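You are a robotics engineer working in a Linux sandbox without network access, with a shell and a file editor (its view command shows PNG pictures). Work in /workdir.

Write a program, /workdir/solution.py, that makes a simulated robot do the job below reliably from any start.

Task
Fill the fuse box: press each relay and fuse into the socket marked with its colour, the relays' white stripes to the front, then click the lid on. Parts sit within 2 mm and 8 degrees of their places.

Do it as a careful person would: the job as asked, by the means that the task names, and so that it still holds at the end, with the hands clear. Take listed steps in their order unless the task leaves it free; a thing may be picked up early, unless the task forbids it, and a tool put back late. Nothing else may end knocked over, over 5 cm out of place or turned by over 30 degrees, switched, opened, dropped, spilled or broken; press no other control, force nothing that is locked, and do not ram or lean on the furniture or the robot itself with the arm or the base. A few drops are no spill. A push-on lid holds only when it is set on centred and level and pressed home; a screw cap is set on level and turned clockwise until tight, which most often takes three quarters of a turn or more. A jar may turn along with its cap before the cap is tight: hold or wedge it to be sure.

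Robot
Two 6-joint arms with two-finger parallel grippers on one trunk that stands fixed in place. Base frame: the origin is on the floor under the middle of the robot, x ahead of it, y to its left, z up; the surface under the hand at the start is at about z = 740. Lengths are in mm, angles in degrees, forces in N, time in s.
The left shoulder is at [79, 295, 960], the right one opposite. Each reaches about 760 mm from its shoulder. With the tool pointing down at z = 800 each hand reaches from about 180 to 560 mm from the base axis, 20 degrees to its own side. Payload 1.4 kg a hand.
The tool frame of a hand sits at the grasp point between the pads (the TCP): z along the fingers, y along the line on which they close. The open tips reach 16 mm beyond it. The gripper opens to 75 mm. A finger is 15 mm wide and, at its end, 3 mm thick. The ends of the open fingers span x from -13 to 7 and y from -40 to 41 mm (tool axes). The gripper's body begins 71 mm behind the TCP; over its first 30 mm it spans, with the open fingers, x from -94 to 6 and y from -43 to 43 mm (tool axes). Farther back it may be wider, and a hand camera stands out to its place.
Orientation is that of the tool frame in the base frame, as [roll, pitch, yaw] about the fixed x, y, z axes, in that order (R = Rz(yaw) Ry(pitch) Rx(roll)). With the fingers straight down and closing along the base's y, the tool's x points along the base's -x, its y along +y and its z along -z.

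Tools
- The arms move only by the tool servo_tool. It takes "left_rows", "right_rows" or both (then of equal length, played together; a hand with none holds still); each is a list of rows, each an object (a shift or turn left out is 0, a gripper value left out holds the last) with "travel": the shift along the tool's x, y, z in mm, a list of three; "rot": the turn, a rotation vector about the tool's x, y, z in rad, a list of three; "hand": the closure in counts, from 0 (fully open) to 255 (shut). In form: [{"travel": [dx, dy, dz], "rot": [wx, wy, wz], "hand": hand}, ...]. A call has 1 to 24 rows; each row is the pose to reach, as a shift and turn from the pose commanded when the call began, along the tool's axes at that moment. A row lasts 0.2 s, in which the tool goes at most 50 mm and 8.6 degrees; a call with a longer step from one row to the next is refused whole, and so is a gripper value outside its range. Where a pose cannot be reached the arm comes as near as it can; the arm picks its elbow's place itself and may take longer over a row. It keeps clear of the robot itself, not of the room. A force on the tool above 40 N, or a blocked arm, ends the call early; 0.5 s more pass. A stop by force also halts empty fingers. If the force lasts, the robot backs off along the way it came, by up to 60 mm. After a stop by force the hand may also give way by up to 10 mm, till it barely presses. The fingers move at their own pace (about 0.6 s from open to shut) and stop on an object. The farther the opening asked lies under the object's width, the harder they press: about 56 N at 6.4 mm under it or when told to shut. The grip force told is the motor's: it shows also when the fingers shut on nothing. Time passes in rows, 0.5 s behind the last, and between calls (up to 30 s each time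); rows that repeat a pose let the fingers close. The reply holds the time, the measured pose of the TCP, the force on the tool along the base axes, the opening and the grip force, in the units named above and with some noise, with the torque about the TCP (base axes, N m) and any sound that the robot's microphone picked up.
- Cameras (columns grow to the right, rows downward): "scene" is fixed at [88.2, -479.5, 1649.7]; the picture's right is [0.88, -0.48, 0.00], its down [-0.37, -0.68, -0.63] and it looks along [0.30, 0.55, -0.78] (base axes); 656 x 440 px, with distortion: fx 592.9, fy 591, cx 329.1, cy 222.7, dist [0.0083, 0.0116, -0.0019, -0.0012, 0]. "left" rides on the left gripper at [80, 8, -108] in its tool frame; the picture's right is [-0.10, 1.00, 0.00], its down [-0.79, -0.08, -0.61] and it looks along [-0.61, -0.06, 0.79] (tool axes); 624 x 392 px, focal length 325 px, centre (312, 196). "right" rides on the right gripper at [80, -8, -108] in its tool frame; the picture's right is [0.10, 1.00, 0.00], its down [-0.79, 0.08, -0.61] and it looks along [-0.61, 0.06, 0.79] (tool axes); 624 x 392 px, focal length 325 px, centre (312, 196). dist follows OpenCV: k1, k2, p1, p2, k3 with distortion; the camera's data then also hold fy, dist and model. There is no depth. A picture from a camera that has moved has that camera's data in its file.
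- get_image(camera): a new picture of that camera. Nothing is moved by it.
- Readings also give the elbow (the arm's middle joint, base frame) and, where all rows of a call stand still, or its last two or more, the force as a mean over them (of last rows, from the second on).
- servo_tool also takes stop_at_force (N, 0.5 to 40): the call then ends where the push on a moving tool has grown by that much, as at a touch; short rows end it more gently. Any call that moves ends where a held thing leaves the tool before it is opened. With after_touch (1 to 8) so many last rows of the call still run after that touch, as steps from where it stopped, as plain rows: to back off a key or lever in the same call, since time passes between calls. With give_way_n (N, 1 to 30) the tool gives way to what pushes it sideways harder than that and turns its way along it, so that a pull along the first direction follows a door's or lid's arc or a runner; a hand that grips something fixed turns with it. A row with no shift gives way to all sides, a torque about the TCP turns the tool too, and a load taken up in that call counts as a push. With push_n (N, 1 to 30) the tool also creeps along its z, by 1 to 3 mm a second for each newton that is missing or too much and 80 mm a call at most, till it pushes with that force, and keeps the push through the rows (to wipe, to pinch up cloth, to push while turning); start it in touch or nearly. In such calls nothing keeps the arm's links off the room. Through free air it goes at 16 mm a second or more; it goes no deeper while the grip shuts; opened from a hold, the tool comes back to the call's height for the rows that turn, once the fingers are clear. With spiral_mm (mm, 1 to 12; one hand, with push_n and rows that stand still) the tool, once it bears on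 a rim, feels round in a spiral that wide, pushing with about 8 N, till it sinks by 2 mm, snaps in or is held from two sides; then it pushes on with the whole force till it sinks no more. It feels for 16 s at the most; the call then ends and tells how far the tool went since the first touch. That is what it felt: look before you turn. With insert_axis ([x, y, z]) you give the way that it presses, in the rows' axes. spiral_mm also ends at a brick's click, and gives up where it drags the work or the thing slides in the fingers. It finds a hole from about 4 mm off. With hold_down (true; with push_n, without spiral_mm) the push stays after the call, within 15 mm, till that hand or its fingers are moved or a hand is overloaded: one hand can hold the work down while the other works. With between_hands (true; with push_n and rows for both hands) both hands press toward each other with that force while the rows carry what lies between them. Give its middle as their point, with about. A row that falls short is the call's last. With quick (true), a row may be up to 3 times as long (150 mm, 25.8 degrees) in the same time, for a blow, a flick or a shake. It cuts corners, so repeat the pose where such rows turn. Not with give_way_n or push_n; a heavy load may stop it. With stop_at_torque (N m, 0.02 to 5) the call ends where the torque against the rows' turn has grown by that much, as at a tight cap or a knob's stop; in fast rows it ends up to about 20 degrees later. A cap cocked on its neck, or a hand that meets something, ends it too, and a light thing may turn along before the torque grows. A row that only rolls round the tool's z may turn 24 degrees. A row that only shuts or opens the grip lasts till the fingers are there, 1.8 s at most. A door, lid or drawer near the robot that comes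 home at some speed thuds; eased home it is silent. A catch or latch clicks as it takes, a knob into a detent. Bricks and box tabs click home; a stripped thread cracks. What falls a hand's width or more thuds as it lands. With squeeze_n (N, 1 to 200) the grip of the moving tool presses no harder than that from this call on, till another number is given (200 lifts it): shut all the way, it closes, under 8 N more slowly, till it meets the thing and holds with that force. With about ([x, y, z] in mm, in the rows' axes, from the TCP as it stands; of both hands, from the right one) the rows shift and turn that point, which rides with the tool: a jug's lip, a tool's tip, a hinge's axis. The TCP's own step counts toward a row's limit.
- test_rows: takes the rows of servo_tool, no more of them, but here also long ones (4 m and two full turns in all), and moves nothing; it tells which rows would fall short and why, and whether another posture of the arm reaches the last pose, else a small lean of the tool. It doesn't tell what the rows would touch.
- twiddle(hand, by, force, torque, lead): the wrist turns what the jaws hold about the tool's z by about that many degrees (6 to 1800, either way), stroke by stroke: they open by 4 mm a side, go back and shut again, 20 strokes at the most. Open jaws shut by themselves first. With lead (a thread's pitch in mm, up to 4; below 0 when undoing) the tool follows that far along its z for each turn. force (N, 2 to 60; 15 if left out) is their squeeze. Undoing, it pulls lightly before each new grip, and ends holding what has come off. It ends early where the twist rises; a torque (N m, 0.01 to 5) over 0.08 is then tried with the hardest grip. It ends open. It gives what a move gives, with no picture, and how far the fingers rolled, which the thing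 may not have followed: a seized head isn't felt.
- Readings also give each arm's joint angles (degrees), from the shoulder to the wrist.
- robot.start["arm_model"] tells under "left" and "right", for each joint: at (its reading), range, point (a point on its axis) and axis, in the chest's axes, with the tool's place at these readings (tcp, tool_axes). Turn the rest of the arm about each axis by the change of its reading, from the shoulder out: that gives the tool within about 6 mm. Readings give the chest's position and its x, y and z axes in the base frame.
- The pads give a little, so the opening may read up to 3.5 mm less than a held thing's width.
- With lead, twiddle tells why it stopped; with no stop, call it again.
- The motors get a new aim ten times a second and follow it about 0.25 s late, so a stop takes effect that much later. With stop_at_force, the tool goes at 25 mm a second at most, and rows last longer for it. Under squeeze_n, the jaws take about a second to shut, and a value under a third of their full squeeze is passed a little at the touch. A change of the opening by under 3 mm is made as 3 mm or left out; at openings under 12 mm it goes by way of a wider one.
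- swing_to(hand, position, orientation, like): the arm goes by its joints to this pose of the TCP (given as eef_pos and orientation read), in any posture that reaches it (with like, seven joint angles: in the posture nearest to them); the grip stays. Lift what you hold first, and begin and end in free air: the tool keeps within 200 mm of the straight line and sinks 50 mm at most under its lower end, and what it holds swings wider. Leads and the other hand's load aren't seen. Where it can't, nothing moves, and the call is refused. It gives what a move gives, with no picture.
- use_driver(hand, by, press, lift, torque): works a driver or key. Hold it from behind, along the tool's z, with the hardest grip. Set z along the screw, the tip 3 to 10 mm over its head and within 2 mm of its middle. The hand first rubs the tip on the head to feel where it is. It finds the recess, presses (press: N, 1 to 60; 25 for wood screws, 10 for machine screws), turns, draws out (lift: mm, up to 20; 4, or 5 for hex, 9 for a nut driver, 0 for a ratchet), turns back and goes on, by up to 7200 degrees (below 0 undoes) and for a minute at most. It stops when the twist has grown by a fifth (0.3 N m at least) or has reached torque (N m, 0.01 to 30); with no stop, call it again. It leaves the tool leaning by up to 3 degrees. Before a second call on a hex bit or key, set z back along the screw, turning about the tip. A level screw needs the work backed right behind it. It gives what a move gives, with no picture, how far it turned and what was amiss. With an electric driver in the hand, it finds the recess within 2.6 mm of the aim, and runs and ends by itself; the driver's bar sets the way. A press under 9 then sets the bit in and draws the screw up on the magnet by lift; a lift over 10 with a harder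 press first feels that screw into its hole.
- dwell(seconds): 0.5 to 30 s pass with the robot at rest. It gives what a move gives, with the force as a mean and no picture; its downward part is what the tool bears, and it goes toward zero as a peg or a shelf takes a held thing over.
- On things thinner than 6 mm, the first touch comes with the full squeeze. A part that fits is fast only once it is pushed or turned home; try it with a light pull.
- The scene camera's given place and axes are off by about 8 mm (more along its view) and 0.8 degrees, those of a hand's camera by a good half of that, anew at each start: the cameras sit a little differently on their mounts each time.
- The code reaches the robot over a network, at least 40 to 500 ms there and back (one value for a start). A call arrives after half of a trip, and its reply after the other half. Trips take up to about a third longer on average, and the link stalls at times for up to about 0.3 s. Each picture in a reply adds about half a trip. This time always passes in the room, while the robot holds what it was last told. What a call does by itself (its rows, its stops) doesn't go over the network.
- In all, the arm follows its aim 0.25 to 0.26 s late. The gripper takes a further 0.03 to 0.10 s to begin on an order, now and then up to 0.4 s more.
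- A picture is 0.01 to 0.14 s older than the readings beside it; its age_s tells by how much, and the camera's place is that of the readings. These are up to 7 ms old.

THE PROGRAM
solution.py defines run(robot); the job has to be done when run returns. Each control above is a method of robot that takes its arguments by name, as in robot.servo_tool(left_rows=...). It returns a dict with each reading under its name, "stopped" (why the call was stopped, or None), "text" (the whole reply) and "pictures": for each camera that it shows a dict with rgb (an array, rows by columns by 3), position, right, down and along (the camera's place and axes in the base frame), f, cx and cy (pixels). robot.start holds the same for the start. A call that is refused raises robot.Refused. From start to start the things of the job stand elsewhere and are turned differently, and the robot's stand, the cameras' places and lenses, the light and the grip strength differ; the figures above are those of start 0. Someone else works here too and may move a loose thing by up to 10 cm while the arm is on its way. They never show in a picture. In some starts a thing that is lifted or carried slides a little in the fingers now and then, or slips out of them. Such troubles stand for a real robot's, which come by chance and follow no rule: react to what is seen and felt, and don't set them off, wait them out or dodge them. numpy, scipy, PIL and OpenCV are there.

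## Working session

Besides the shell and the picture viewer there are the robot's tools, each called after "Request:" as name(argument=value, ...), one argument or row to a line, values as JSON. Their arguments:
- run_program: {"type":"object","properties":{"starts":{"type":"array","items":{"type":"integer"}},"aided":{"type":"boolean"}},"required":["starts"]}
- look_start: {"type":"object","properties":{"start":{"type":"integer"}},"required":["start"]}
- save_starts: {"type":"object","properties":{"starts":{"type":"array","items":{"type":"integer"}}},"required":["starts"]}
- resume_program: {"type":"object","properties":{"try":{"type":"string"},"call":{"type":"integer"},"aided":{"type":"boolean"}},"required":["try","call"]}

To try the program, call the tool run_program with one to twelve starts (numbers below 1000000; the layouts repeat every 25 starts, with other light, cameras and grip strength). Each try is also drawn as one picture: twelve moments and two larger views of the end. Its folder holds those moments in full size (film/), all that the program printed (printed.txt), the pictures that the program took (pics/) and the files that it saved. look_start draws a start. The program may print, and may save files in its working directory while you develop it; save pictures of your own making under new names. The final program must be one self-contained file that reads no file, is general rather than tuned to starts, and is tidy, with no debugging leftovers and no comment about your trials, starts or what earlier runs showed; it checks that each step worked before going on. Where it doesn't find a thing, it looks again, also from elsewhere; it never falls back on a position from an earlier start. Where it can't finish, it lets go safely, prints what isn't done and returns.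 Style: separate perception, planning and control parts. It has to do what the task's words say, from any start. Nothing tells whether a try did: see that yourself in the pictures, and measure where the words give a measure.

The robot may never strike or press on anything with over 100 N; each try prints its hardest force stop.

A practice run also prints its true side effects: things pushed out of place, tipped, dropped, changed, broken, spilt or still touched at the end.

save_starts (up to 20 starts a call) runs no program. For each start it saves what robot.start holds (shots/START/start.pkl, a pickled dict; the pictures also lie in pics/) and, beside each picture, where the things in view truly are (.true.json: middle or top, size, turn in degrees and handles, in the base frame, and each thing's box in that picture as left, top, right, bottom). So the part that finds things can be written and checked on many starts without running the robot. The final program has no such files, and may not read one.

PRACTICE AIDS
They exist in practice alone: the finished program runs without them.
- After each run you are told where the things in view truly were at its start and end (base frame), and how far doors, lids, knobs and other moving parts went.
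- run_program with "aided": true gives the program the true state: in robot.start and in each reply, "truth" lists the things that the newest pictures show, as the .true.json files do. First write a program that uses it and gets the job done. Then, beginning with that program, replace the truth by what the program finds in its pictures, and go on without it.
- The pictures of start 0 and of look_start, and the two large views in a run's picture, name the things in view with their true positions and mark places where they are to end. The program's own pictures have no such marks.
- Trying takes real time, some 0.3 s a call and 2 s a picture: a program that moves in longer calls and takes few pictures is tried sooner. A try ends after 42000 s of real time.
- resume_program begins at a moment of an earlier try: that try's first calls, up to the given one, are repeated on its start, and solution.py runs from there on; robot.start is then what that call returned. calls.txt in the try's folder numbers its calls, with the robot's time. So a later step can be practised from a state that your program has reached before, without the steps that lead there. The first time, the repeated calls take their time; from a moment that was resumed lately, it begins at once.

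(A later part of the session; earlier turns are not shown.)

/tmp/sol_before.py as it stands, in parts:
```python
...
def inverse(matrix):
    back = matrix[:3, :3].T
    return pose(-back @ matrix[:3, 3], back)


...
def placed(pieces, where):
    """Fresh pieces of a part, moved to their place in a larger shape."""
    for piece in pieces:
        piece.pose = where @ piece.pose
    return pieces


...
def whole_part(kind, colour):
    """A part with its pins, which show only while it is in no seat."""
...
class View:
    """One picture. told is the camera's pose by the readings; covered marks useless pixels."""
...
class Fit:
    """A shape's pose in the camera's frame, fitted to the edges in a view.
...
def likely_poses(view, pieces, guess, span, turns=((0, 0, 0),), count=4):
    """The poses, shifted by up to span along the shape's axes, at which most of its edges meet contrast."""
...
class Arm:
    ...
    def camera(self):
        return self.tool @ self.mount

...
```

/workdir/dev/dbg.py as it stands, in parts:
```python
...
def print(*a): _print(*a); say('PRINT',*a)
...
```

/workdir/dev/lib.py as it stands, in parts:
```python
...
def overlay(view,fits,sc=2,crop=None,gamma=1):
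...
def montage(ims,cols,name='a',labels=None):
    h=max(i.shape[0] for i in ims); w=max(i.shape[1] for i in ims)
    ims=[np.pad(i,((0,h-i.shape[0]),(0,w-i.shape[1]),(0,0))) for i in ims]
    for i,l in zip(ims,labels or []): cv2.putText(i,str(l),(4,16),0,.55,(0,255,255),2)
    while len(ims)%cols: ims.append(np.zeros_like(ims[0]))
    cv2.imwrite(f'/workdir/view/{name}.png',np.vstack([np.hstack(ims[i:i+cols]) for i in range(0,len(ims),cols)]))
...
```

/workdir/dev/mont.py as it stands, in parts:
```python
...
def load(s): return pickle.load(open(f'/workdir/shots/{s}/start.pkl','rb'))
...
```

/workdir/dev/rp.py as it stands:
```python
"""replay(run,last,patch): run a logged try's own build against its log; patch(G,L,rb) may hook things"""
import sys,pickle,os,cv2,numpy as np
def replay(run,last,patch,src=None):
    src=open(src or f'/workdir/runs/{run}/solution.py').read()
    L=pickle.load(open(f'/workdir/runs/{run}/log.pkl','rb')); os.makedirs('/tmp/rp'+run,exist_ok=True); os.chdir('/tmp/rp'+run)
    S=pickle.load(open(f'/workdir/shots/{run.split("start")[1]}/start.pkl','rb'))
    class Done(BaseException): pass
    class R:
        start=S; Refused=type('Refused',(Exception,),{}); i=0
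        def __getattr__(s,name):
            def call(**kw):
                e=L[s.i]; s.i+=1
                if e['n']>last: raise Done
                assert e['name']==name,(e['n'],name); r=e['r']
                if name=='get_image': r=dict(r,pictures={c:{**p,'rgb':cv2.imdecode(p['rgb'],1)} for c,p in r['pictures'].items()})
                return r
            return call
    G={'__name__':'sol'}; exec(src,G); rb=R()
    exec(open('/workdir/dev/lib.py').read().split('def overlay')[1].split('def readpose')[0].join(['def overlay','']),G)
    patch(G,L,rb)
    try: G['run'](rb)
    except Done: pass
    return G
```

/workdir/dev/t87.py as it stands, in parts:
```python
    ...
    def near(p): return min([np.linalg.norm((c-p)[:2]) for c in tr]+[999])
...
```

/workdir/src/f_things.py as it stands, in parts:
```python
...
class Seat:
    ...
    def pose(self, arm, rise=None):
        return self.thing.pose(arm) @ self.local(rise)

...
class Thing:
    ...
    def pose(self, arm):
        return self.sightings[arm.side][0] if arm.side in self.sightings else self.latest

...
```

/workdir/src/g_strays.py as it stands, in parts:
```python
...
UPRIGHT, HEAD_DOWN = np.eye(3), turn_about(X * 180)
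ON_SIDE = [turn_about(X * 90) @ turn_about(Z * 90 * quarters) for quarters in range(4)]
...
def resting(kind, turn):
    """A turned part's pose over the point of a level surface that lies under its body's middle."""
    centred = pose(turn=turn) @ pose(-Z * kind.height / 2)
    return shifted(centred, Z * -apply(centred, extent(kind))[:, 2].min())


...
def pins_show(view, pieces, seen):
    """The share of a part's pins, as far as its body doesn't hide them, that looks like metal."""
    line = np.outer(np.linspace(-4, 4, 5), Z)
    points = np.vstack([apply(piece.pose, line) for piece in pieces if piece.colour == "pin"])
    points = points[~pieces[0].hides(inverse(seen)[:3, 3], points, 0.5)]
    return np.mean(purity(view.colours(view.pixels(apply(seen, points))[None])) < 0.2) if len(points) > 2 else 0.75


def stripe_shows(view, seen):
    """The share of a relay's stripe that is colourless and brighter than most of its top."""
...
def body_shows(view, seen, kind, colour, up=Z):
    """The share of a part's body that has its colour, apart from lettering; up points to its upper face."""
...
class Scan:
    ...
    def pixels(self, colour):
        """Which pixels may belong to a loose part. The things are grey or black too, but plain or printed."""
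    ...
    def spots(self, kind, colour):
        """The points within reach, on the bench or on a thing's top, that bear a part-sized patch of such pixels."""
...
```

```bash
cd /workdir/dev && cat > t144.py <<'EOF'
"""collect every close scan of a run in which the sought part truly is near the target"""
from rp import replay
import numpy as np, pickle, sys, re
run=sys.argv[1]; OUT=[]; last=int(sys.argv[2])
def patch(G,L,rb):
    S=G['Scan']; old=S.identify
    def ident(s,kind,colour,near):
        r=old(s,kind,colour,near)
        T=[t for t in L[rb.i-1]['r'].get('truth') or [] if t['name']==colour+' '+kind.name and np.linalg.norm(np.array(t['centre'][:2])-near[:2])<60 and (t['tilt']>20 or not 763<t['centre'][2]<790)]
        if T:
            d=dict(s.rest.__dict__); d['rgb']=d['rgb'].astype(np.float16)
            OUT.append(dict(run=run,n=rb.i,kind=kind.name,colour=colour,near=near,spots=s.spots(kind,colour),mask=s.pixels(colour),camera=s.camera,view=d,truth=T,got=r and (r.latest,r.local)))
        return r
    S.identify=ident
try: replay(run,last,patch)
except AssertionError as e: print('diverged',e)
pickle.dump(OUT,open(f'/tmp/sc_{run}.pkl','wb')); print(run,last,len(OUT))
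EOF
(python t144.py 057_start120 270; python t144.py 057_start108 50) > /tmp/o1.txt 2>&1 & python t144.py 057_start109 590 > /tmp/o2.txt 2>&1; wait; tail -n 3 /tmp/o1.txt /tmp/o2.txt
```

```text
==> /tmp/o1.txt <==
057_start120 270 8
Setback: the grey relay slipped out of the fingers.
057_start108 50 1

==> /tmp/o2.txt <==
Setback: the grey relay wasn't found.
Setback: the grey relay wasn't found.
057_start109 590 8
```

```bash
cd /workdir/dev && cat > t145.py <<'EOF'
from lib import *
CASES=[o for f in sorted(glob.glob('/tmp/sc_*.pkl')) for o in pickle.load(open(f,'rb'))]
def view_of(o):
    v=View.__new__(View); v.__dict__.update(o['view']); v.rgb=v.rgb.astype(np.float32); return v
def cands(v,camera,kind,colour,spot):
    yaws = np.outer(np.arange(0, 360, 10), Z)
    for k,turn in enumerate((HEAD_DOWN, *ON_SIDE, UPRIGHT)):
        local = resting(kind, turn); pieces = placed(whole_part(kind, colour), local)
        for start in likely_poses(v, pieces, inverse(camera) @ pose(spot), (24, 24, 0), yaws, count=8):
            fit = Fit(v, pieces, start, (8, 8, 8, 2, 2, 8))
            yield dict(k=k,fit=fit,place=camera@fit.seen,sup=fit.support,count=fit.count,body=body_shows(v, fit.seen @ local, kind, colour, turn[2]),pins=pins_show(v, pieces, fit.seen),stripe=stripe_shows(v,fit.seen@local))
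if __name__=='__main__':
  ims=[];labs=[]
  for o in CASES:
    t=o['truth'][0]; bad=o['got'] is None or abs(np.cos(np.radians(t['tilt']))-o['got'][1][2,2])>.5
    if not bad or t['centre'][2]>780: continue
    v=view_of(o); print(o['run'],o['n'],o['colour'],t['centre'],t['tilt'],'spots',[s.round() for s in o['spots'] if np.linalg.norm((s-o['near'])[:2])<60])
    C=sorted(cands(v,o['camera'],Relay,o['colour'],np.r_[t['centre'][:2],740]),key=lambda c:-c['count']*c['sup']**2); seen=set()
    for c in C:
        if c['k'] not in seen: print('   ',c['k'],c['place'][:3,3].round(),'sup %.2f n %d body %.2f pins %.2f stripe %.2f'%(c['sup'],c['count'],c['body'],c['pins'],c['stripe'])); seen.add(c['k'])
    c=np.clip(v.pixels(C[0]['fit'].seen[:3,3]).astype(int),(70,50),(554,342)); crop=(c[0]-70,c[1]-50,c[0]+70,c[1]+50)
    ims.append(overlay(v,[C[0]['fit']],sc=3,crop=crop,gamma=.7)); w=copy.copy(v); w.rgb=v.rgb*.5+o['mask'][...,None]*np.array([120,0,0],np.float32); ims.append(overlay(w,[],sc=3,crop=crop)); labs+=[f"{o['run'][-3:]} {o['n']}",'']
  montage(ims,4,'a',labs)
EOF
python t145.py
```

```text
057_start108 48 grey [622.0, 1.0, 759.0] 180 spots []
    5 [611.  -3. 741.] sup 0.68 n 63 body 0.00 pins 0.75 stripe 0.56
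    4 [640. -11. 743.] sup 0.66 n 57 body 0.00 pins 1.00 stripe 0.75
    1 [627.  18. 738.] sup 0.62 n 61 body 0.00 pins 0.90 stripe 0.75
    3 [628.  19. 738.] sup 0.61 n 60 body 0.00 pins 0.95 stripe 0.75
    2 [632.  18. 738.] sup 0.64 n 53 body 0.00 pins 0.75 stripe 0.92
    0 [644. -12. 739.] sup 0.61 n 54 body 0.00 pins 0.50 stripe 0.75
057_start109 185 grey [469.0, 189.0, 759.0] 180 spots [array([459., 192., 740.]), array([466., 160., 740.])]
    0 [458. 192. 744.] sup 0.92 n 89 body 0.00 pins 1.00 stripe 0.75
    4 [457. 192. 743.] sup 0.81 n 91 body 0.00 pins 0.12 stripe 1.00
    5 [458. 192. 732.] sup 0.73 n 74 body 0.00 pins 0.75 stripe 0.28
    2 [463. 193. 742.] sup 0.70 n 78 body 0.00 pins 0.00 stripe 0.99
    3 [457. 192. 743.] sup 0.69 n 69 body 0.00 pins 0.12 stripe 0.17
    1 [456. 192. 751.] sup 0.66 n 70 body 0.00 pins 0.06 stripe 0.75
057_start109 188 grey [469.0, 189.0, 759.0] 180 spots [array([475., 190., 740.])]
    0 [470. 187. 745.] sup 0.83 n 94 body 0.00 pins 1.00 stripe 0.75
    5 [471. 187. 733.] sup 0.80 n 78 body 0.00 pins 0.75 stripe 0.98
    1 [471. 188. 743.] sup 0.67 n 62 body 0.00 pins 0.75 stripe 0.00
    4 [469. 186. 745.] sup 0.62 n 63 body 0.00 pins 0.00 stripe 1.00
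    2 [471. 188. 743.] sup 0.54 n 62 body 0.00 pins 0.90 stripe 0.75
    3 [471. 188. 743.] sup 0.54 n 62 body 0.00 pins 0.85 stripe 0.75
057_start109 494 grey [467.0, 190.0, 759.0] 180 spots [array([458., 195., 740.]), array([465., 162., 740.])]
    0 [456. 195. 743.] sup 0.90 n 85 body 0.00 pins 1.00 stripe 0.75
    5 [457. 195. 733.] sup 0.78 n 76 body 0.00 pins 0.75 stripe 0.75
    4 [455. 195. 743.] sup 0.72 n 76 body 0.00 pins 0.00 stripe 1.00
    2 [465. 196. 741.] sup 0.73 n 72 body 0.00 pins 0.00 stripe 0.99
    1 [455. 195. 742.] sup 0.72 n 66 body 0.00 pins 0.00 stripe 0.15
    3 [456. 194. 742.] sup 0.71 n 65 body 0.00 pins 0.17 stripe 0.13
057_start109 497 grey [467.0, 190.0, 759.0] 180 spots [array([473., 193., 740.])]
    0 [468. 188. 746.] sup 0.92 n 95 body 0.00 pins 1.00 stripe 0.75
    5 [467. 188. 734.] sup 0.73 n 68 body 0.00 pins 0.00 stripe 0.06
    4 [469. 189. 744.] sup 0.62 n 58 body 0.00 pins 0.00 stripe 0.77
    1 [467. 187. 746.] sup 0.61 n 59 body 0.00 pins 0.00 stripe 0.38
    3 [468. 189. 744.] sup 0.52 n 48 body 0.00 pins 0.75 stripe 0.08
    2 [486. 216. 737.] sup 0.37 n 32 body 0.00 pins 1.00 stripe 0.75
057_start109 588 grey [467.0, 190.0, 759.0] 180 spots [array([457., 194., 740.]), array([464., 161., 740.])]
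    0 [456. 194. 743.] sup 0.91 n 84 body 0.00 pins 1.00 stripe 0.75
    5 [456. 195. 733.] sup 0.80 n 78 body 1.00 pins 0.75 stripe 0.84
    4 [455. 194. 742.] sup 0.73 n 77 body 0.00 pins 0.00 stripe 1.00
    2 [465. 196. 739.] sup 0.74 n 73 body 0.00 pins 0.00 stripe 0.99
    3 [455. 195. 742.] sup 0.73 n 69 body 0.00 pins 0.17 stripe 0.13
    1 [455. 194. 742.] sup 0.73 n 66 body 0.00 pins 0.17 stripe 0.29
057_start120 269 black [659.0, -44.0, 754.0] 90 spots []
    4 [655. -44. 747.] sup 0.86 n 81 body 1.00 pins 0.70 stripe 0.75
    2 [655. -44. 747.] sup 0.82 n 80 body 1.00 pins 0.70 stripe 0.75
    3 [655. -44. 747.] sup 0.82 n 80 body 1.00 pins 0.75 stripe 0.75
    1 [656. -44. 747.] sup 0.78 n 75 body 1.00 pins 0.70 stripe 0.75
    5 [649. -42. 740.] sup 0.57 n 55 body 1.00 pins 0.00 stripe 0.26
    0 [655. -45. 748.] sup 0.47 n 45 body 1.00 pins 1.00 stripe 0.75
```

View /workdir/view/a.png

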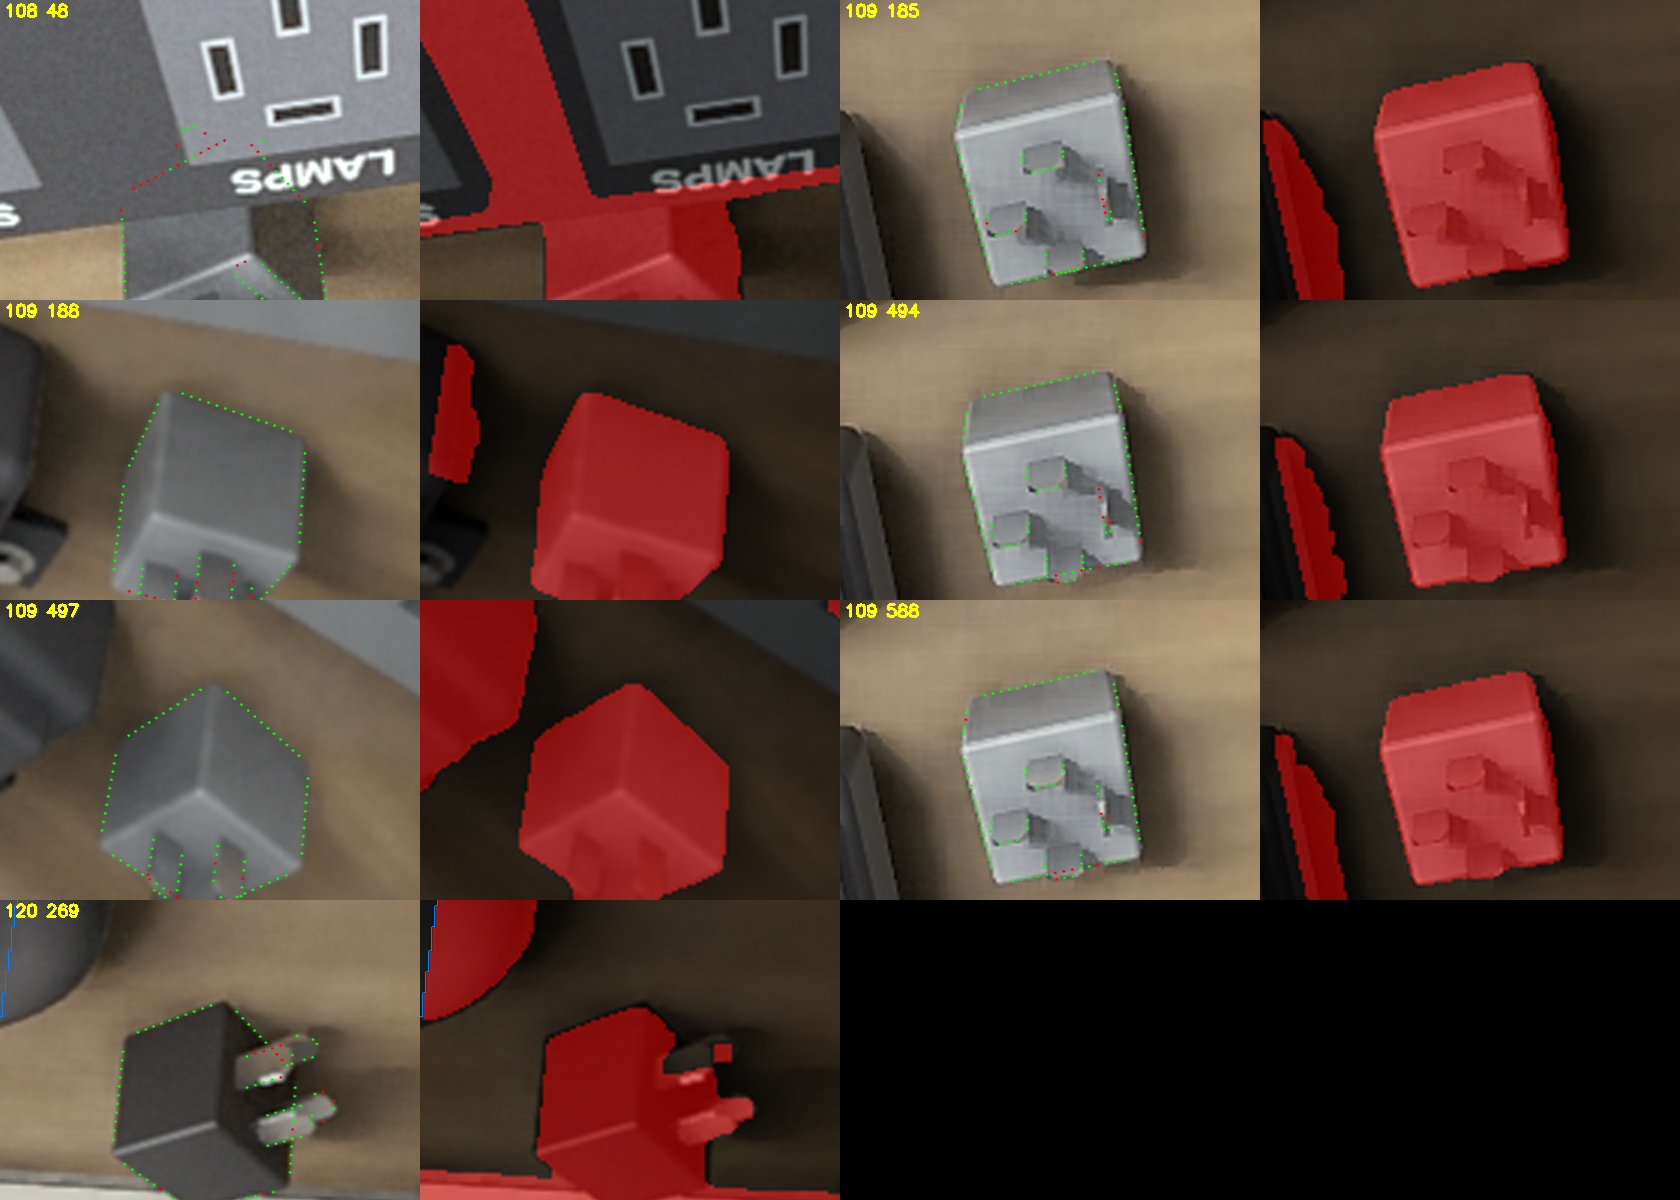

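```bash
cd /workdir && ls src dev keep && wc -l src/*.py && diff -r src keep/src056 && echo same
```

```text
dev:
bundle.py
cases.pkl
crop.py
dbg.py
dig.py
e1.py
e2.py
e3.py
ed.py
ent.py
ent2.py
fits0.pkl
fits1.pkl
head.py
kin.py
layouts.pkl
lib.py
lying.pkl
map.pkl
mk.sh
mm.py
mont.py
mont2.py
pics.py
replay.py
rp.py
scans_028_start1.pkl
scans_028_start2.pkl
scans_028_start4.pkl
scans_028_start7.pkl
show.py
strays.pkl
strays21.pkl
strays27.pkl
t1.py
t10.py
t100.py
t101.py
t102.py
t103.py
t104.py
t105.py
t106.py
t107.py
t108.py
t109.py
t11.py
t110.py
t111.py
t112.py
t113.py
t114.py
t115.py
t116.py
t117.py
t118.py
t119.py
t12.py
t120.py
t121.py
t122.py
t123.py
t124.py
t125.py
t126.py
t127.py
t128.py
t129.py
t13.py
t130.py
t131.py
t132.py
t133.py
t134.py
t135.py
t136.py
t137.py
t138.py
t139.py
t14.py
t140.py
t141.py
t142.py
t143.py
t144.py
t145.py
t15.py
t16.py
t17.py
t18.py
t19.py
t2.py
t20.py
t21.py
t22.py
t23.py
t24.py
t25.py
t26.py
t27.py
t28.py
t29.py
t3.py
t30.py
t31.py
t32.py
t33.py
t34.py
t35.py
t36.py
t37.py
t38.py
t39.py
t4.py
t40.py
t41.py
t42.py
t43.py
t44.py
t45.py
t46.py
t47.py
t48.py
t49.py
t5.py
t50.py
t51.py
t52.py
t53.py
t54.py
t55.py
t56.py
t57.py
t58.py
t59.py
t6.py
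t60.py
t61.py
t62.py
t63.py
t7.py
t70.py
t71.py
t72.py
t73.py
t74.py
t75.py
t76.py
t77.py
t8.py
t80.py
t81.py
t82.py
t83.py
t84.py
t85.py
t86.py
t87.py
t88.py
t9.py
t90.py
t91.py
t92.py
t93.py
t94.py
t95.py
t96.py
t97.py
t98.py
t99.py
var.py
x0.py
x1.py
x1h.py
x2.py
x3.py
x4.py
x5.py
z_cfg.py
z_data.py
z_drop.py
z_drop2.py
z_end.py
z_ent.py
z_flip.py
z_fuses.py
z_high.py
z_lay.py
z_lid.py
z_push.py
z_slip.py
z_strand.py
z_stray.py
z_swept.py

keep:
solution034.py
solution041.py
solution047.py
src015
src019
src024
src025
src028
src029
src030
src030t
src031
src034
src039
src041
src047
src056

src:
a_geometry.py
b_shapes.py
c_vision.py
d_camera.py
e_colours.py
f_things.py
g_strays.py
k_plan.py
l_regrasp.py
m_arm.py
p_skills.py
y_run.py
    86 src/a_geometry.py
   186 src/b_shapes.py
   274 src/c_vision.py
    50 src/d_camera.py
    88 src/e_colours.py
   260 src/f_things.py
   165 src/g_strays.py
   178 src/k_plan.py
   166 src/l_regrasp.py
   193 src/m_arm.py
   442 src/p_skills.py
    28 src/y_run.py
  2116 total
same
```

```bash
cd /workdir && grep -n "def name_colour" -A32 src/*.py | head -80; grep -n "def body_shows" -A32 src/*.py; grep -n "def identify" -A50 src/*.py; cat dev/t145.py; cat dev/t119.py
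```

```text
src/e_colours.py:39:def name_colour(kind, colours, middle_grey=0.0):
src/e_colours.py-40-    """Which of a kind's colours a lettered patch has; a brightness between them tells grey from black."""
src/e_colours.py-41-    colour = vivid(colours)
src/e_colours.py-42-    name = min((name for name in kind.colours if name in HUES), key=lambda name: hue_gap(colour, name))
src/e_colours.py-43-    if kind is Relay and (purity(colour) < 0.21 or hue_gap(colour, name) > 35):
src/e_colours.py-44-        return "grey" if np.percentile(brightness(colours), 10) > middle_grey else "black"
src/e_colours.py-45-    return name
src/e_colours.py-46-
src/e_colours.py-47-
src/e_colours.py-48-def label_colour(view, seen, kind, y):
src/e_colours.py-49-    """The colour that the box's label asks for at the socket at y."""
src/e_colours.py-50-    middle = LABEL_X[kind], y, 0
src/e_colours.py-51-    if kind is Relay:
src/e_colours.py-52-        label = patch(view, seen, middle, (7, 36, 0))
src/e_colours.py-53-        plate = patch(view, seen, (SOCKETS[kind][0][0], y, 0), (26, 26, 0))
src/e_colours.py-54-        return None if label is None or plate is None else name_colour(kind, label, 0.86 * np.median(plate))
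src/e_colours.py-55-    label, number = patch(view, seen, middle, (5, 20, 0)), patch(view, seen, middle, (5, 10, 0))
src/e_colours.py-56-    if label is None or number is None:
src/e_colours.py-57-        return None
src/e_colours.py-58-    name = name_colour(kind, label)
src/e_colours.py-59-    # In bright light orange pales to yellow, but its number is white where yellow's is black.
src/e_colours.py-60-    return "orange" if name == "yellow" and number.mean() > 0.98 * label.mean() else name
src/e_colours.py-61-
src/e_colours.py-62-
src/e_colours.py-63-def part_colour(view, seen, kind, holder_grey):
src/e_colours.py-64-    """The colour of an upright part: a relay's by its top, a fuse's by its shaded front.
src/e_colours.py-65-
src/e_colours.py-66-    Gives None where the place doesn't show, and an empty name where no part stands there.
src/e_colours.py-67-    """
src/e_colours.py-68-    face = patch(view, seen, *(((0, 0, kind.height), (24, 24, 0)) if kind is Relay else ((-14.2, 0, 9), (0, 5, 14))))
src/e_colours.py-69-    if face is None:
src/e_colours.py-70-        return None
src/e_colours.py-71-    colour = name_colour(kind, face, 0.92 * holder_grey)
src/g_strays.py:80:def body_shows(view, seen, kind, colour, up=Z):
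src/g_strays.py-81-    """The share of a part's body that has its colour, apart from lettering; up points to its upper face."""
src/g_strays.py-82-    size, middle = np.array([kind.length, kind.width, kind.height]), Z * kind.height / 2
src/g_strays.py-83-    body = patch(view, seen, middle, 0.8 * size)
src/g_strays.py-84-    face = patch(view, seen, middle + up * size / 2, 0.8 * size * (np.abs(up) < 0.5))
src/g_strays.py-85-    if body is None or (colour not in HUES and (face is None or name_colour(kind, face, 72) != colour)):
src/g_strays.py-86-        return 0.0
src/g_strays.py-87-    return np.mean(of_colour(body[brightness(body) <= np.percentile(brightness(body), 65)], colour))
src/g_strays.py-88-
src/g_strays.py-89-
src/g_strays.py-90-class Scan:
src/g_strays.py-91-    """What a view shows that no thing explains. rest is the view without the seated parts."""
src/g_strays.py-92-
src/g_strays.py-93-    def __init__(self, arm, view, things):
src/g_strays.py-94-        self.arm, self.camera, self.view, self.things = arm, arm.camera, view, things
src/g_strays.py-95-        self.fits = [thing.fit(arm, view, span=0) for thing in things]
src/g_strays.py-96-        self.seen = [fit.seen if fit else inverse(arm.camera) @ thing.pose(arm)
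src/g_strays.py-97-                     for thing, fit in zip(things, self.fits)]
src/g_strays.py-98-        self.rest = without_pieces(view, zip((thing.parts() for thing in things), self.seen))
src/g_strays.py-99-
src/g_strays.py-100-    def pixels(self, colour):
src/g_strays.py-101-        """Which pixels may belong to a loose part. The things are grey or black too, but plain or printed."""
src/g_strays.py-102-        alike = [thing.labels_like(colour) if colour in HUES else thing.body() for thing in self.things]
src/g_strays.py-103-        free = without_pieces(self.rest, zip(alike, self.seen)).covered == 0
src/g_strays.py-104-        smooth = cv2.GaussianBlur(free[..., None] * self.rest.rgb, (0, 0), 0.7)
src/g_strays.py-105-        mask = (free & of_colour(smooth, colour) & ~like_wood(smooth)).astype(np.uint8)
src/g_strays.py-106-        for thing, fit in zip(self.things, self.fits):
src/g_strays.py-107-            if fit and colour not in HUES:
src/g_strays.py-108-                mask |= thing.odd_pixels(self.rest, fit) & (self.rest.covered == 0) & of_colour(self.rest.rgb, colour)
src/g_strays.py-109-        mask = cv2.morphologyEx(mask, cv2.MORPH_CLOSE, np.ones((3, 3)))
src/g_strays.py-110-        return cv2.morphologyEx(mask, cv2.MORPH_OPEN, np.ones((5, 5)))
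src/g_strays.py-111-
src/g_strays.py-112-    def spots(self, kind, colour):
src/g_strays.py:153:    def identify(self, kind, colour, near):
src/g_strays.py-154-        """The stray part near a point; None where there is no such part."""
src/g_strays.py-155-        options = [option for spot in self.spots(kind, colour) if np.linalg.norm((spot - near)[:2]) < 60
src/g_strays.py-156-                   for option in self.candidates(kind, colour, spot)]
src/g_strays.py-157-        if not options:
src/g_strays.py-158-            return None
src/g_strays.py-159-        _, turn, fit = max(options, key=lambda option: option[0])
src/g_strays.py-160-        place = self.camera @ fit.seen
src/g_strays.py-161-        stray = Stray(kind, colour, turn, level_pose(place[:3, 3], yaw_of(place)))
src/g_strays.py-162-        stray.keep(self.arm, stray.latest)
src/g_strays.py-163-        return stray
src/g_strays.py-164-
src/g_strays.py-165-
from lib import *
CASES=[o for f in sorted(glob.glob('/tmp/sc_*.pkl')) for o in pickle.load(open(f,'rb'))]
def view_of(o):
    v=View.__new__(View); v.__dict__.update(o['view']); v.rgb=v.rgb.astype(np.float32); return v
def cands(v,camera,kind,colour,spot):
    yaws = np.outer(np.arange(0, 360, 10), Z)
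    for k,turn in enumerate((HEAD_DOWN, *ON_SIDE, UPRIGHT)):
        local = resting(kind, turn); pieces = placed(whole_part(kind, colour), local)
        for start in likely_poses(v, pieces, inverse(camera) @ pose(spot), (24, 24, 0), yaws, count=8):
            fit = Fit(v, pieces, start, (8, 8, 8, 2, 2, 8))
            yield dict(k=k,fit=fit,place=camera@fit.seen,sup=fit.support,count=fit.count,body=body_shows(v, fit.seen @ local, kind, colour, turn[2]),pins=pins_show(v, pieces, fit.seen),stripe=stripe_shows(v,fit.seen@local))
if __name__=='__main__':
  ims=[];labs=[]
  for o in CASES:
    t=o['truth'][0]; bad=o['got'] is None or abs(np.cos(np.radians(t['tilt']))-o['got'][1][2,2])>.5
    if not bad or t['centre'][2]>780: continue
    v=view_of(o); print(o['run'],o['n'],o['colour'],t['centre'],t['tilt'],'spots',[s.round() for s in o['spots'] if np.linalg.norm((s-o['near'])[:2])<60])
    C=sorted(cands(v,o['camera'],Relay,o['colour'],np.r_[t['centre'][:2],740]),key=lambda c:-c['count']*c['sup']**2); seen=set()
    for c in C:
        if c['k'] not in seen: print('   ',c['k'],c['place'][:3,3].round(),'sup %.2f n %d body %.2f pins %.2f stripe %.2f'%(c['sup'],c['count'],c['body'],c['pins'],c['stripe'])); seen.add(c['k'])
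    c=np.clip(v.pixels(C[0]['fit'].seen[:3,3]).astype(int),(70,50),(554,342)); crop=(c[0]-70,c[1]-50,c[0]+70,c[1]+50)
    ims.append(overlay(v,[C[0]['fit']],sc=3,crop=crop,gamma=.7)); w=copy.copy(v); w.rgb=v.rgb*.5+o['mask'][...,None]*np.array([120,0,0],np.float32); ims.append(overlay(w,[],sc=3,crop=crop)); labs+=[f"{o['run'][-3:]} {o['n']}",'']
  montage(ims,4,'a',labs)
exec(open('t118.py').read().split("if __name__")[0])
same=0
for i,o in enumerate(CASES):
    v=view_of(o); old=max(o['cands'],key=lambda c:c[0]); sc=Scan.__new__(Scan); sc.rest=v; sc.camera=o['camera']
    new=max(sc.candidates(Relay,o['colour'],o['spot']),key=lambda c:c[0],default=None)
    if new and np.allclose(new[1],old[1]) and np.allclose(new[2].seen,old[2],atol=1e-3): same+=1; continue
    p=o['camera']@old[2]; t=min(o['truth'],key=lambda t:np.linalg.norm(np.array(t['centre'][:2])-p[:2,3]),default=None)
    print(i,o['run'],o['colour'],'old up',old[1][2,2].round(),'new',new and (int(new[1][2,2].round()),round(new[0])),'true tilt',t and t['tilt'],flush=True)
print('unchanged',same,'of',len(CASES))
```

```bash
cd /workdir && cat src/g_strays.py src/e_colours.py
```

```text
# ======================================================================================
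# Perception: parts that have fallen
# ======================================================================================

UPRIGHT, HEAD_DOWN = np.eye(3), turn_about(X * 180)
ON_SIDE = [turn_about(X * 90) @ turn_about(Z * 90 * quarters) for quarters in range(4)]


def extent(kind):
    """The corners of the box round a part with its pins."""
    return CORNER_SIGNS * (kind.length, kind.width, kind.height + kind.pins) / 2 + Z * (kind.height - kind.pins) / 2


def resting(kind, turn):
    """A turned part's pose over the point of a level surface that lies under its body's middle."""
    centred = pose(turn=turn) @ pose(-Z * kind.height / 2)
    return shifted(centred, Z * -apply(centred, extent(kind))[:, 2].min())


class Stray(Thing):
    """A part that is in no seat. Its own frame is level; local is the part's pose in that frame."""

    def __init__(self, kind, colour, turn, place):
        super().__init__(f"{colour} {kind.name}", place)
        self.kind, self.colour, self.local = kind, colour, resting(kind, turn)

    def body(self):
        return placed(whole_part(self.kind, self.colour), self.local)

    def fit(self, arm, view, **_):
        view, guess = without_shade(view) if self.kind is Fuse else view, inverse(arm.camera) @ self.pose(arm)
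        fit = align(view, self.body(), guess, (30, 30, 18), (8, 8, 8, 1.5, 1.5, 4), enough=1.1)
        return fit if fit.support > 0.5 else None


def of_colour(rgb, colour):
    """Which pixels may belong to a part of this colour."""
    return (hue_gap(rgb, colour) < 21) & (purity(rgb) > 0.25) if colour in HUES else purity(rgb) < 0.16


def like_wood(rgb):
    return (hue_gap(rgb, "wood") < 13) & (purity(rgb) > 0.16) & (purity(rgb) < 0.38)


def without_shade(view):
    """A copy of a view with little left of light and shade, so that a part's dark side has the colour of the rest."""
    view = copy.copy(view)
    view.rgb = (view.rgb * (140 / (view.rgb.mean(2, keepdims=True) + 10)) ** 0.7).astype(np.float32)
    return view


def without_pieces(view, shapes):
    """A copy of a view in which pieces are masked; shapes lists them with the pose in which their shape is seen."""
    view = copy.deepcopy(view)
    for pieces, seen in shapes:
        for piece in pieces:
            corners = apply(seen @ piece.pose, CORNER_SIGNS * (piece.half + 2))
            if corners[:, 2].min() > 20:
                view.cover(corners, margin=1)
    return view


def pins_show(view, pieces, seen):
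    """The share of a part's pins, as far as its body doesn't hide them, that looks like metal."""
    line = np.outer(np.linspace(-4, 4, 5), Z)
    points = np.vstack([apply(piece.pose, line) for piece in pieces if piece.colour == "pin"])
    points = points[~pieces[0].hides(inverse(seen)[:3, 3], points, 0.5)]
    return np.mean(purity(view.colours(view.pixels(apply(seen, points))[None])) < 0.2) if len(points) > 2 else 0.75


def stripe_shows(view, seen):
    """The share of a relay's stripe that is colourless and brighter than most of its top."""
    stripe = patch(view, seen, (-9.7, 0, Relay.height), (3, 19, 0))
    top = patch(view, seen, (0, 0, Relay.height), (25, 25, 0))
    if stripe is None or top is None or unit(inverse(seen)[:3, 3] - Z * Relay.height)[2] < 0.15:
        return 0.75
    return np.mean((brightness(stripe) > np.median(brightness(top)) + 12) & (purity(stripe) < 0.2))


def body_shows(view, seen, kind, colour, up=Z):
    """The share of a part's body that has its colour, apart from lettering; up points to its upper face."""
    size, middle = np.array([kind.length, kind.width, kind.height]), Z * kind.height / 2
    body = patch(view, seen, middle, 0.8 * size)
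    face = patch(view, seen, middle + up * size / 2, 0.8 * size * (np.abs(up) < 0.5))
    if body is None or (colour not in HUES and (face is None or name_colour(kind, face, 72) != colour)):
        return 0.0
    return np.mean(of_colour(body[brightness(body) <= np.percentile(brightness(body), 65)], colour))


class Scan:
    """What a view shows that no thing explains. rest is the view without the seated parts."""

    def __init__(self, arm, view, things):
        self.arm, self.camera, self.view, self.things = arm, arm.camera, view, things
        self.fits = [thing.fit(arm, view, span=0) for thing in things]
        self.seen = [fit.seen if fit else inverse(arm.camera) @ thing.pose(arm)
                     for thing, fit in zip(things, self.fits)]
        self.rest = without_pieces(view, zip((thing.parts() for thing in things), self.seen))

    def pixels(self, colour):
        """Which pixels may belong to a loose part. The things are grey or black too, but plain or printed."""
        alike = [thing.labels_like(colour) if colour in HUES else thing.body() for thing in self.things]
        free = without_pieces(self.rest, zip(alike, self.seen)).covered == 0
        smooth = cv2.GaussianBlur(free[..., None] * self.rest.rgb, (0, 0), 0.7)
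        mask = (free & of_colour(smooth, colour) & ~like_wood(smooth)).astype(np.uint8)
        for thing, fit in zip(self.things, self.fits):
            if fit and colour not in HUES:
                mask |= thing.odd_pixels(self.rest, fit) & (self.rest.covered == 0) & of_colour(self.rest.rgb, colour)
        mask = cv2.morphologyEx(mask, cv2.MORPH_CLOSE, np.ones((3, 3)))
        return cv2.morphologyEx(mask, cv2.MORPH_OPEN, np.ones((5, 5)))

    def spots(self, kind, colour):
        """The points within reach, on the bench or on a thing's top, that bear a part-sized patch of such pixels."""
        tops = [(self.camera @ seen, thing.body()[0].half) for thing, seen in zip(self.things, self.seen)]
        _, _, sizes, middles = cv2.connectedComponentsWithStats(self.pixels(colour))
        spots = []
        for size, middle in zip(sizes[1:, cv2.CC_STAT_AREA], middles[1:]):
            ray = self.camera[:3, :3] @ np.r_[(middle - self.rest.centre) / self.rest.focal, 1]
            for top, half in tops + [(pose(Z * BENCH_Z), np.full(3, np.inf))]:
                depth = (top[2, 3] + kind.width / 2 - self.camera[2, 3]) / min(ray[2], -0.05)
                spot = self.camera[:3, 3] + depth * ray - Z * kind.width / 2
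                if all(np.abs(apply(inverse(top), spot))[:2] < half[:2]):
                    spots.append((size * (depth / self.rest.focal[0]) ** 2 / (kind.length * kind.height), spot))
                    break
        return [spot for area, spot in spots if 0.2 < area < 4.5 and 220 < spot[0] < 700 and abs(spot[1]) < 600]

    def note_seat(self, kind, colour):
        """Whether such a part stands in a seat that was thought free; the seat is then marked as holding it."""
        for thing, fit in zip(self.things, self.fits):
            for seat in thing.seats if fit else ():
                if seat.kind is kind and not seat.holds:
                    part = seat.fit_part(self.view, fit, colour)
                    if part.support > 0.68 and part.count > 14 and body_shows(self.view, part.seen, kind, colour) > 0.7:
                        seat.holds, seat.rise = colour, max((inverse(fit.seen) @ part.seen)[2, 3], 0)
                        return True
        return False

    def candidates(self, kind, colour, spot):
        """The ways in which a part could lie at a spot: how well each agrees with the view, its turn, its fit."""
        yaws = np.outer(np.arange(0, 360, 10), Z)
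        for turn in (HEAD_DOWN, *(ON_SIDE if kind is Relay else ON_SIDE[:1]), UPRIGHT):
            local = resting(kind, turn)
            pieces = placed(whole_part(kind, colour), local)
            for start in likely_poses(self.rest, pieces, inverse(self.camera) @ pose(spot), (24, 24, 0), yaws, count=8):
                fit = Fit(self.rest, pieces, start, (8, 8, 8, 2, 2, 8))
                body = body_shows(self.rest, fit.seen @ local, kind, colour, turn[2])
                stripe = stripe_shows(self.rest, fit.seen @ local) if kind is Relay else 1
                if body > 0.65 and stripe > 0.5 and fit.count > 30 and fit.support > (0.45 if colour in HUES else 0.75):
                    # Pins that point up from a relay take on its colour.
                    pins = 1 if kind is Relay and turn is HEAD_DOWN else pins_show(self.rest, pieces, fit.seen)
                    yield fit.count * fit.support ** 2 * body * (1 + pins) * (1 + stripe), turn, fit

    def identify(self, kind, colour, near):
        """The stray part near a point; None where there is no such part."""
        options = [option for spot in self.spots(kind, colour) if np.linalg.norm((spot - near)[:2]) < 60
                   for option in self.candidates(kind, colour, spot)]
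        if not options:
            return None
        _, turn, fit = max(options, key=lambda option: option[0])
        place = self.camera @ fit.seen
        stray = Stray(kind, colour, turn, level_pose(place[:3, 3], yaw_of(place)))
        stray.keep(self.arm, stray.latest)
        return stray


# ======================================================================================
# Perception: colours
# ======================================================================================

HUES = {"red": 0, "orange": 22, "yellow": 51, "green": 131, "blue": 216, "purple": 268}
WOOD_HUE = 36


def patch(view, seen, middle, size):
    """The colours on a rectangle or in a box of a shape; None where much of it is out of sight."""
    grid = np.stack(np.meshgrid(*(np.linspace(-s / 2, s / 2, 15 if s else 1) for s in size)), -1).reshape(-1, 3)
    pixels = view.pixels(apply(seen, grid + middle))
    usable = view.usable(pixels)
    return np.maximum(view.colours(pixels[None])[0][usable], 0) if usable.mean() > 0.8 else None


def purity(colours):
    return np.ptp(colours, axis=-1) / (colours.max(-1) + 40)


def hue(colours):
    red, green, blue = np.moveaxis(colours, -1, 0)
    return np.degrees(np.arctan2(np.sqrt(3) * (green - blue), 2 * red - green - blue))


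def hue_gap(colours, name):
    return np.abs((hue(colours) - HUES.get(name, WOOD_HUE) + 180) % 360 - 180)


def vivid(colours):
    """A patch's colour where lettering and glare wash it out least."""
    return np.median(colours[np.argsort(-purity(colours))[:len(colours) // 5]], axis=0)


def brightness(colours):
    return colours @ (0.3, 0.59, 0.11)


def name_colour(kind, colours, middle_grey=0.0):
    """Which of a kind's colours a lettered patch has; a brightness between them tells grey from black."""
    colour = vivid(colours)
    name = min((name for name in kind.colours if name in HUES), key=lambda name: hue_gap(colour, name))
    if kind is Relay and (purity(colour) < 0.21 or hue_gap(colour, name) > 35):
        return "grey" if np.percentile(brightness(colours), 10) > middle_grey else "black"
    return name


def label_colour(view, seen, kind, y):
    """The colour that the box's label asks for at the socket at y."""
    middle = LABEL_X[kind], y, 0
    if kind is Relay:
        label = patch(view, seen, middle, (7, 36, 0))
        plate = patch(view, seen, (SOCKETS[kind][0][0], y, 0), (26, 26, 0))
        return None if label is None or plate is None else name_colour(kind, label, 0.86 * np.median(plate))
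    label, number = patch(view, seen, middle, (5, 20, 0)), patch(view, seen, middle, (5, 10, 0))
    if label is None or number is None:
        return None
    name = name_colour(kind, label)
    # In bright light orange pales to yellow, but its number is white where yellow's is black.
    return "orange" if name == "yellow" and number.mean() > 0.98 * label.mean() else name


def part_colour(view, seen, kind, holder_grey):
    """The colour of an upright part: a relay's by its top, a fuse's by its shaded front.

    Gives None where the place doesn't show, and an empty name where no part stands there.
    """
    face = patch(view, seen, *(((0, 0, kind.height), (24, 24, 0)) if kind is Relay else ((-14.2, 0, 9), (0, 5, 14))))
    if face is None:
        return None
    colour = name_colour(kind, face, 0.92 * holder_grey)
    outline = Fit(view, kind.pieces(colour), seen, (1, 1, 0.5, 1, 1, 2), reaches=(3, 2)).support
    there = outline > 0.58 if kind is Relay else outline > 0.3 and np.median(purity(face)) > 0.2
    return colour if there else ""


def top_brightness(view, seen, pieces):
    """How bright the top of a shape's first block is, where the others don't hide it."""
    lines = [np.linspace(-half + 4, half - 4, 21) for half in pieces[0].half[:2]]
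    grid = np.stack(np.meshgrid(*lines, 0), -1).reshape(-1, 3)
    for piece in pieces[1:]:
        if isinstance(piece, Block):
            grid = grid[~piece.hides(inverse(seen)[:3, 3], grid, 1.0)]
    pixels = view.pixels(apply(seen, grid))
    values = brightness(view.colours(pixels[None])[0])[view.usable(pixels)]
    return np.percentile(values, 65) if len(values) > 30 else None
```

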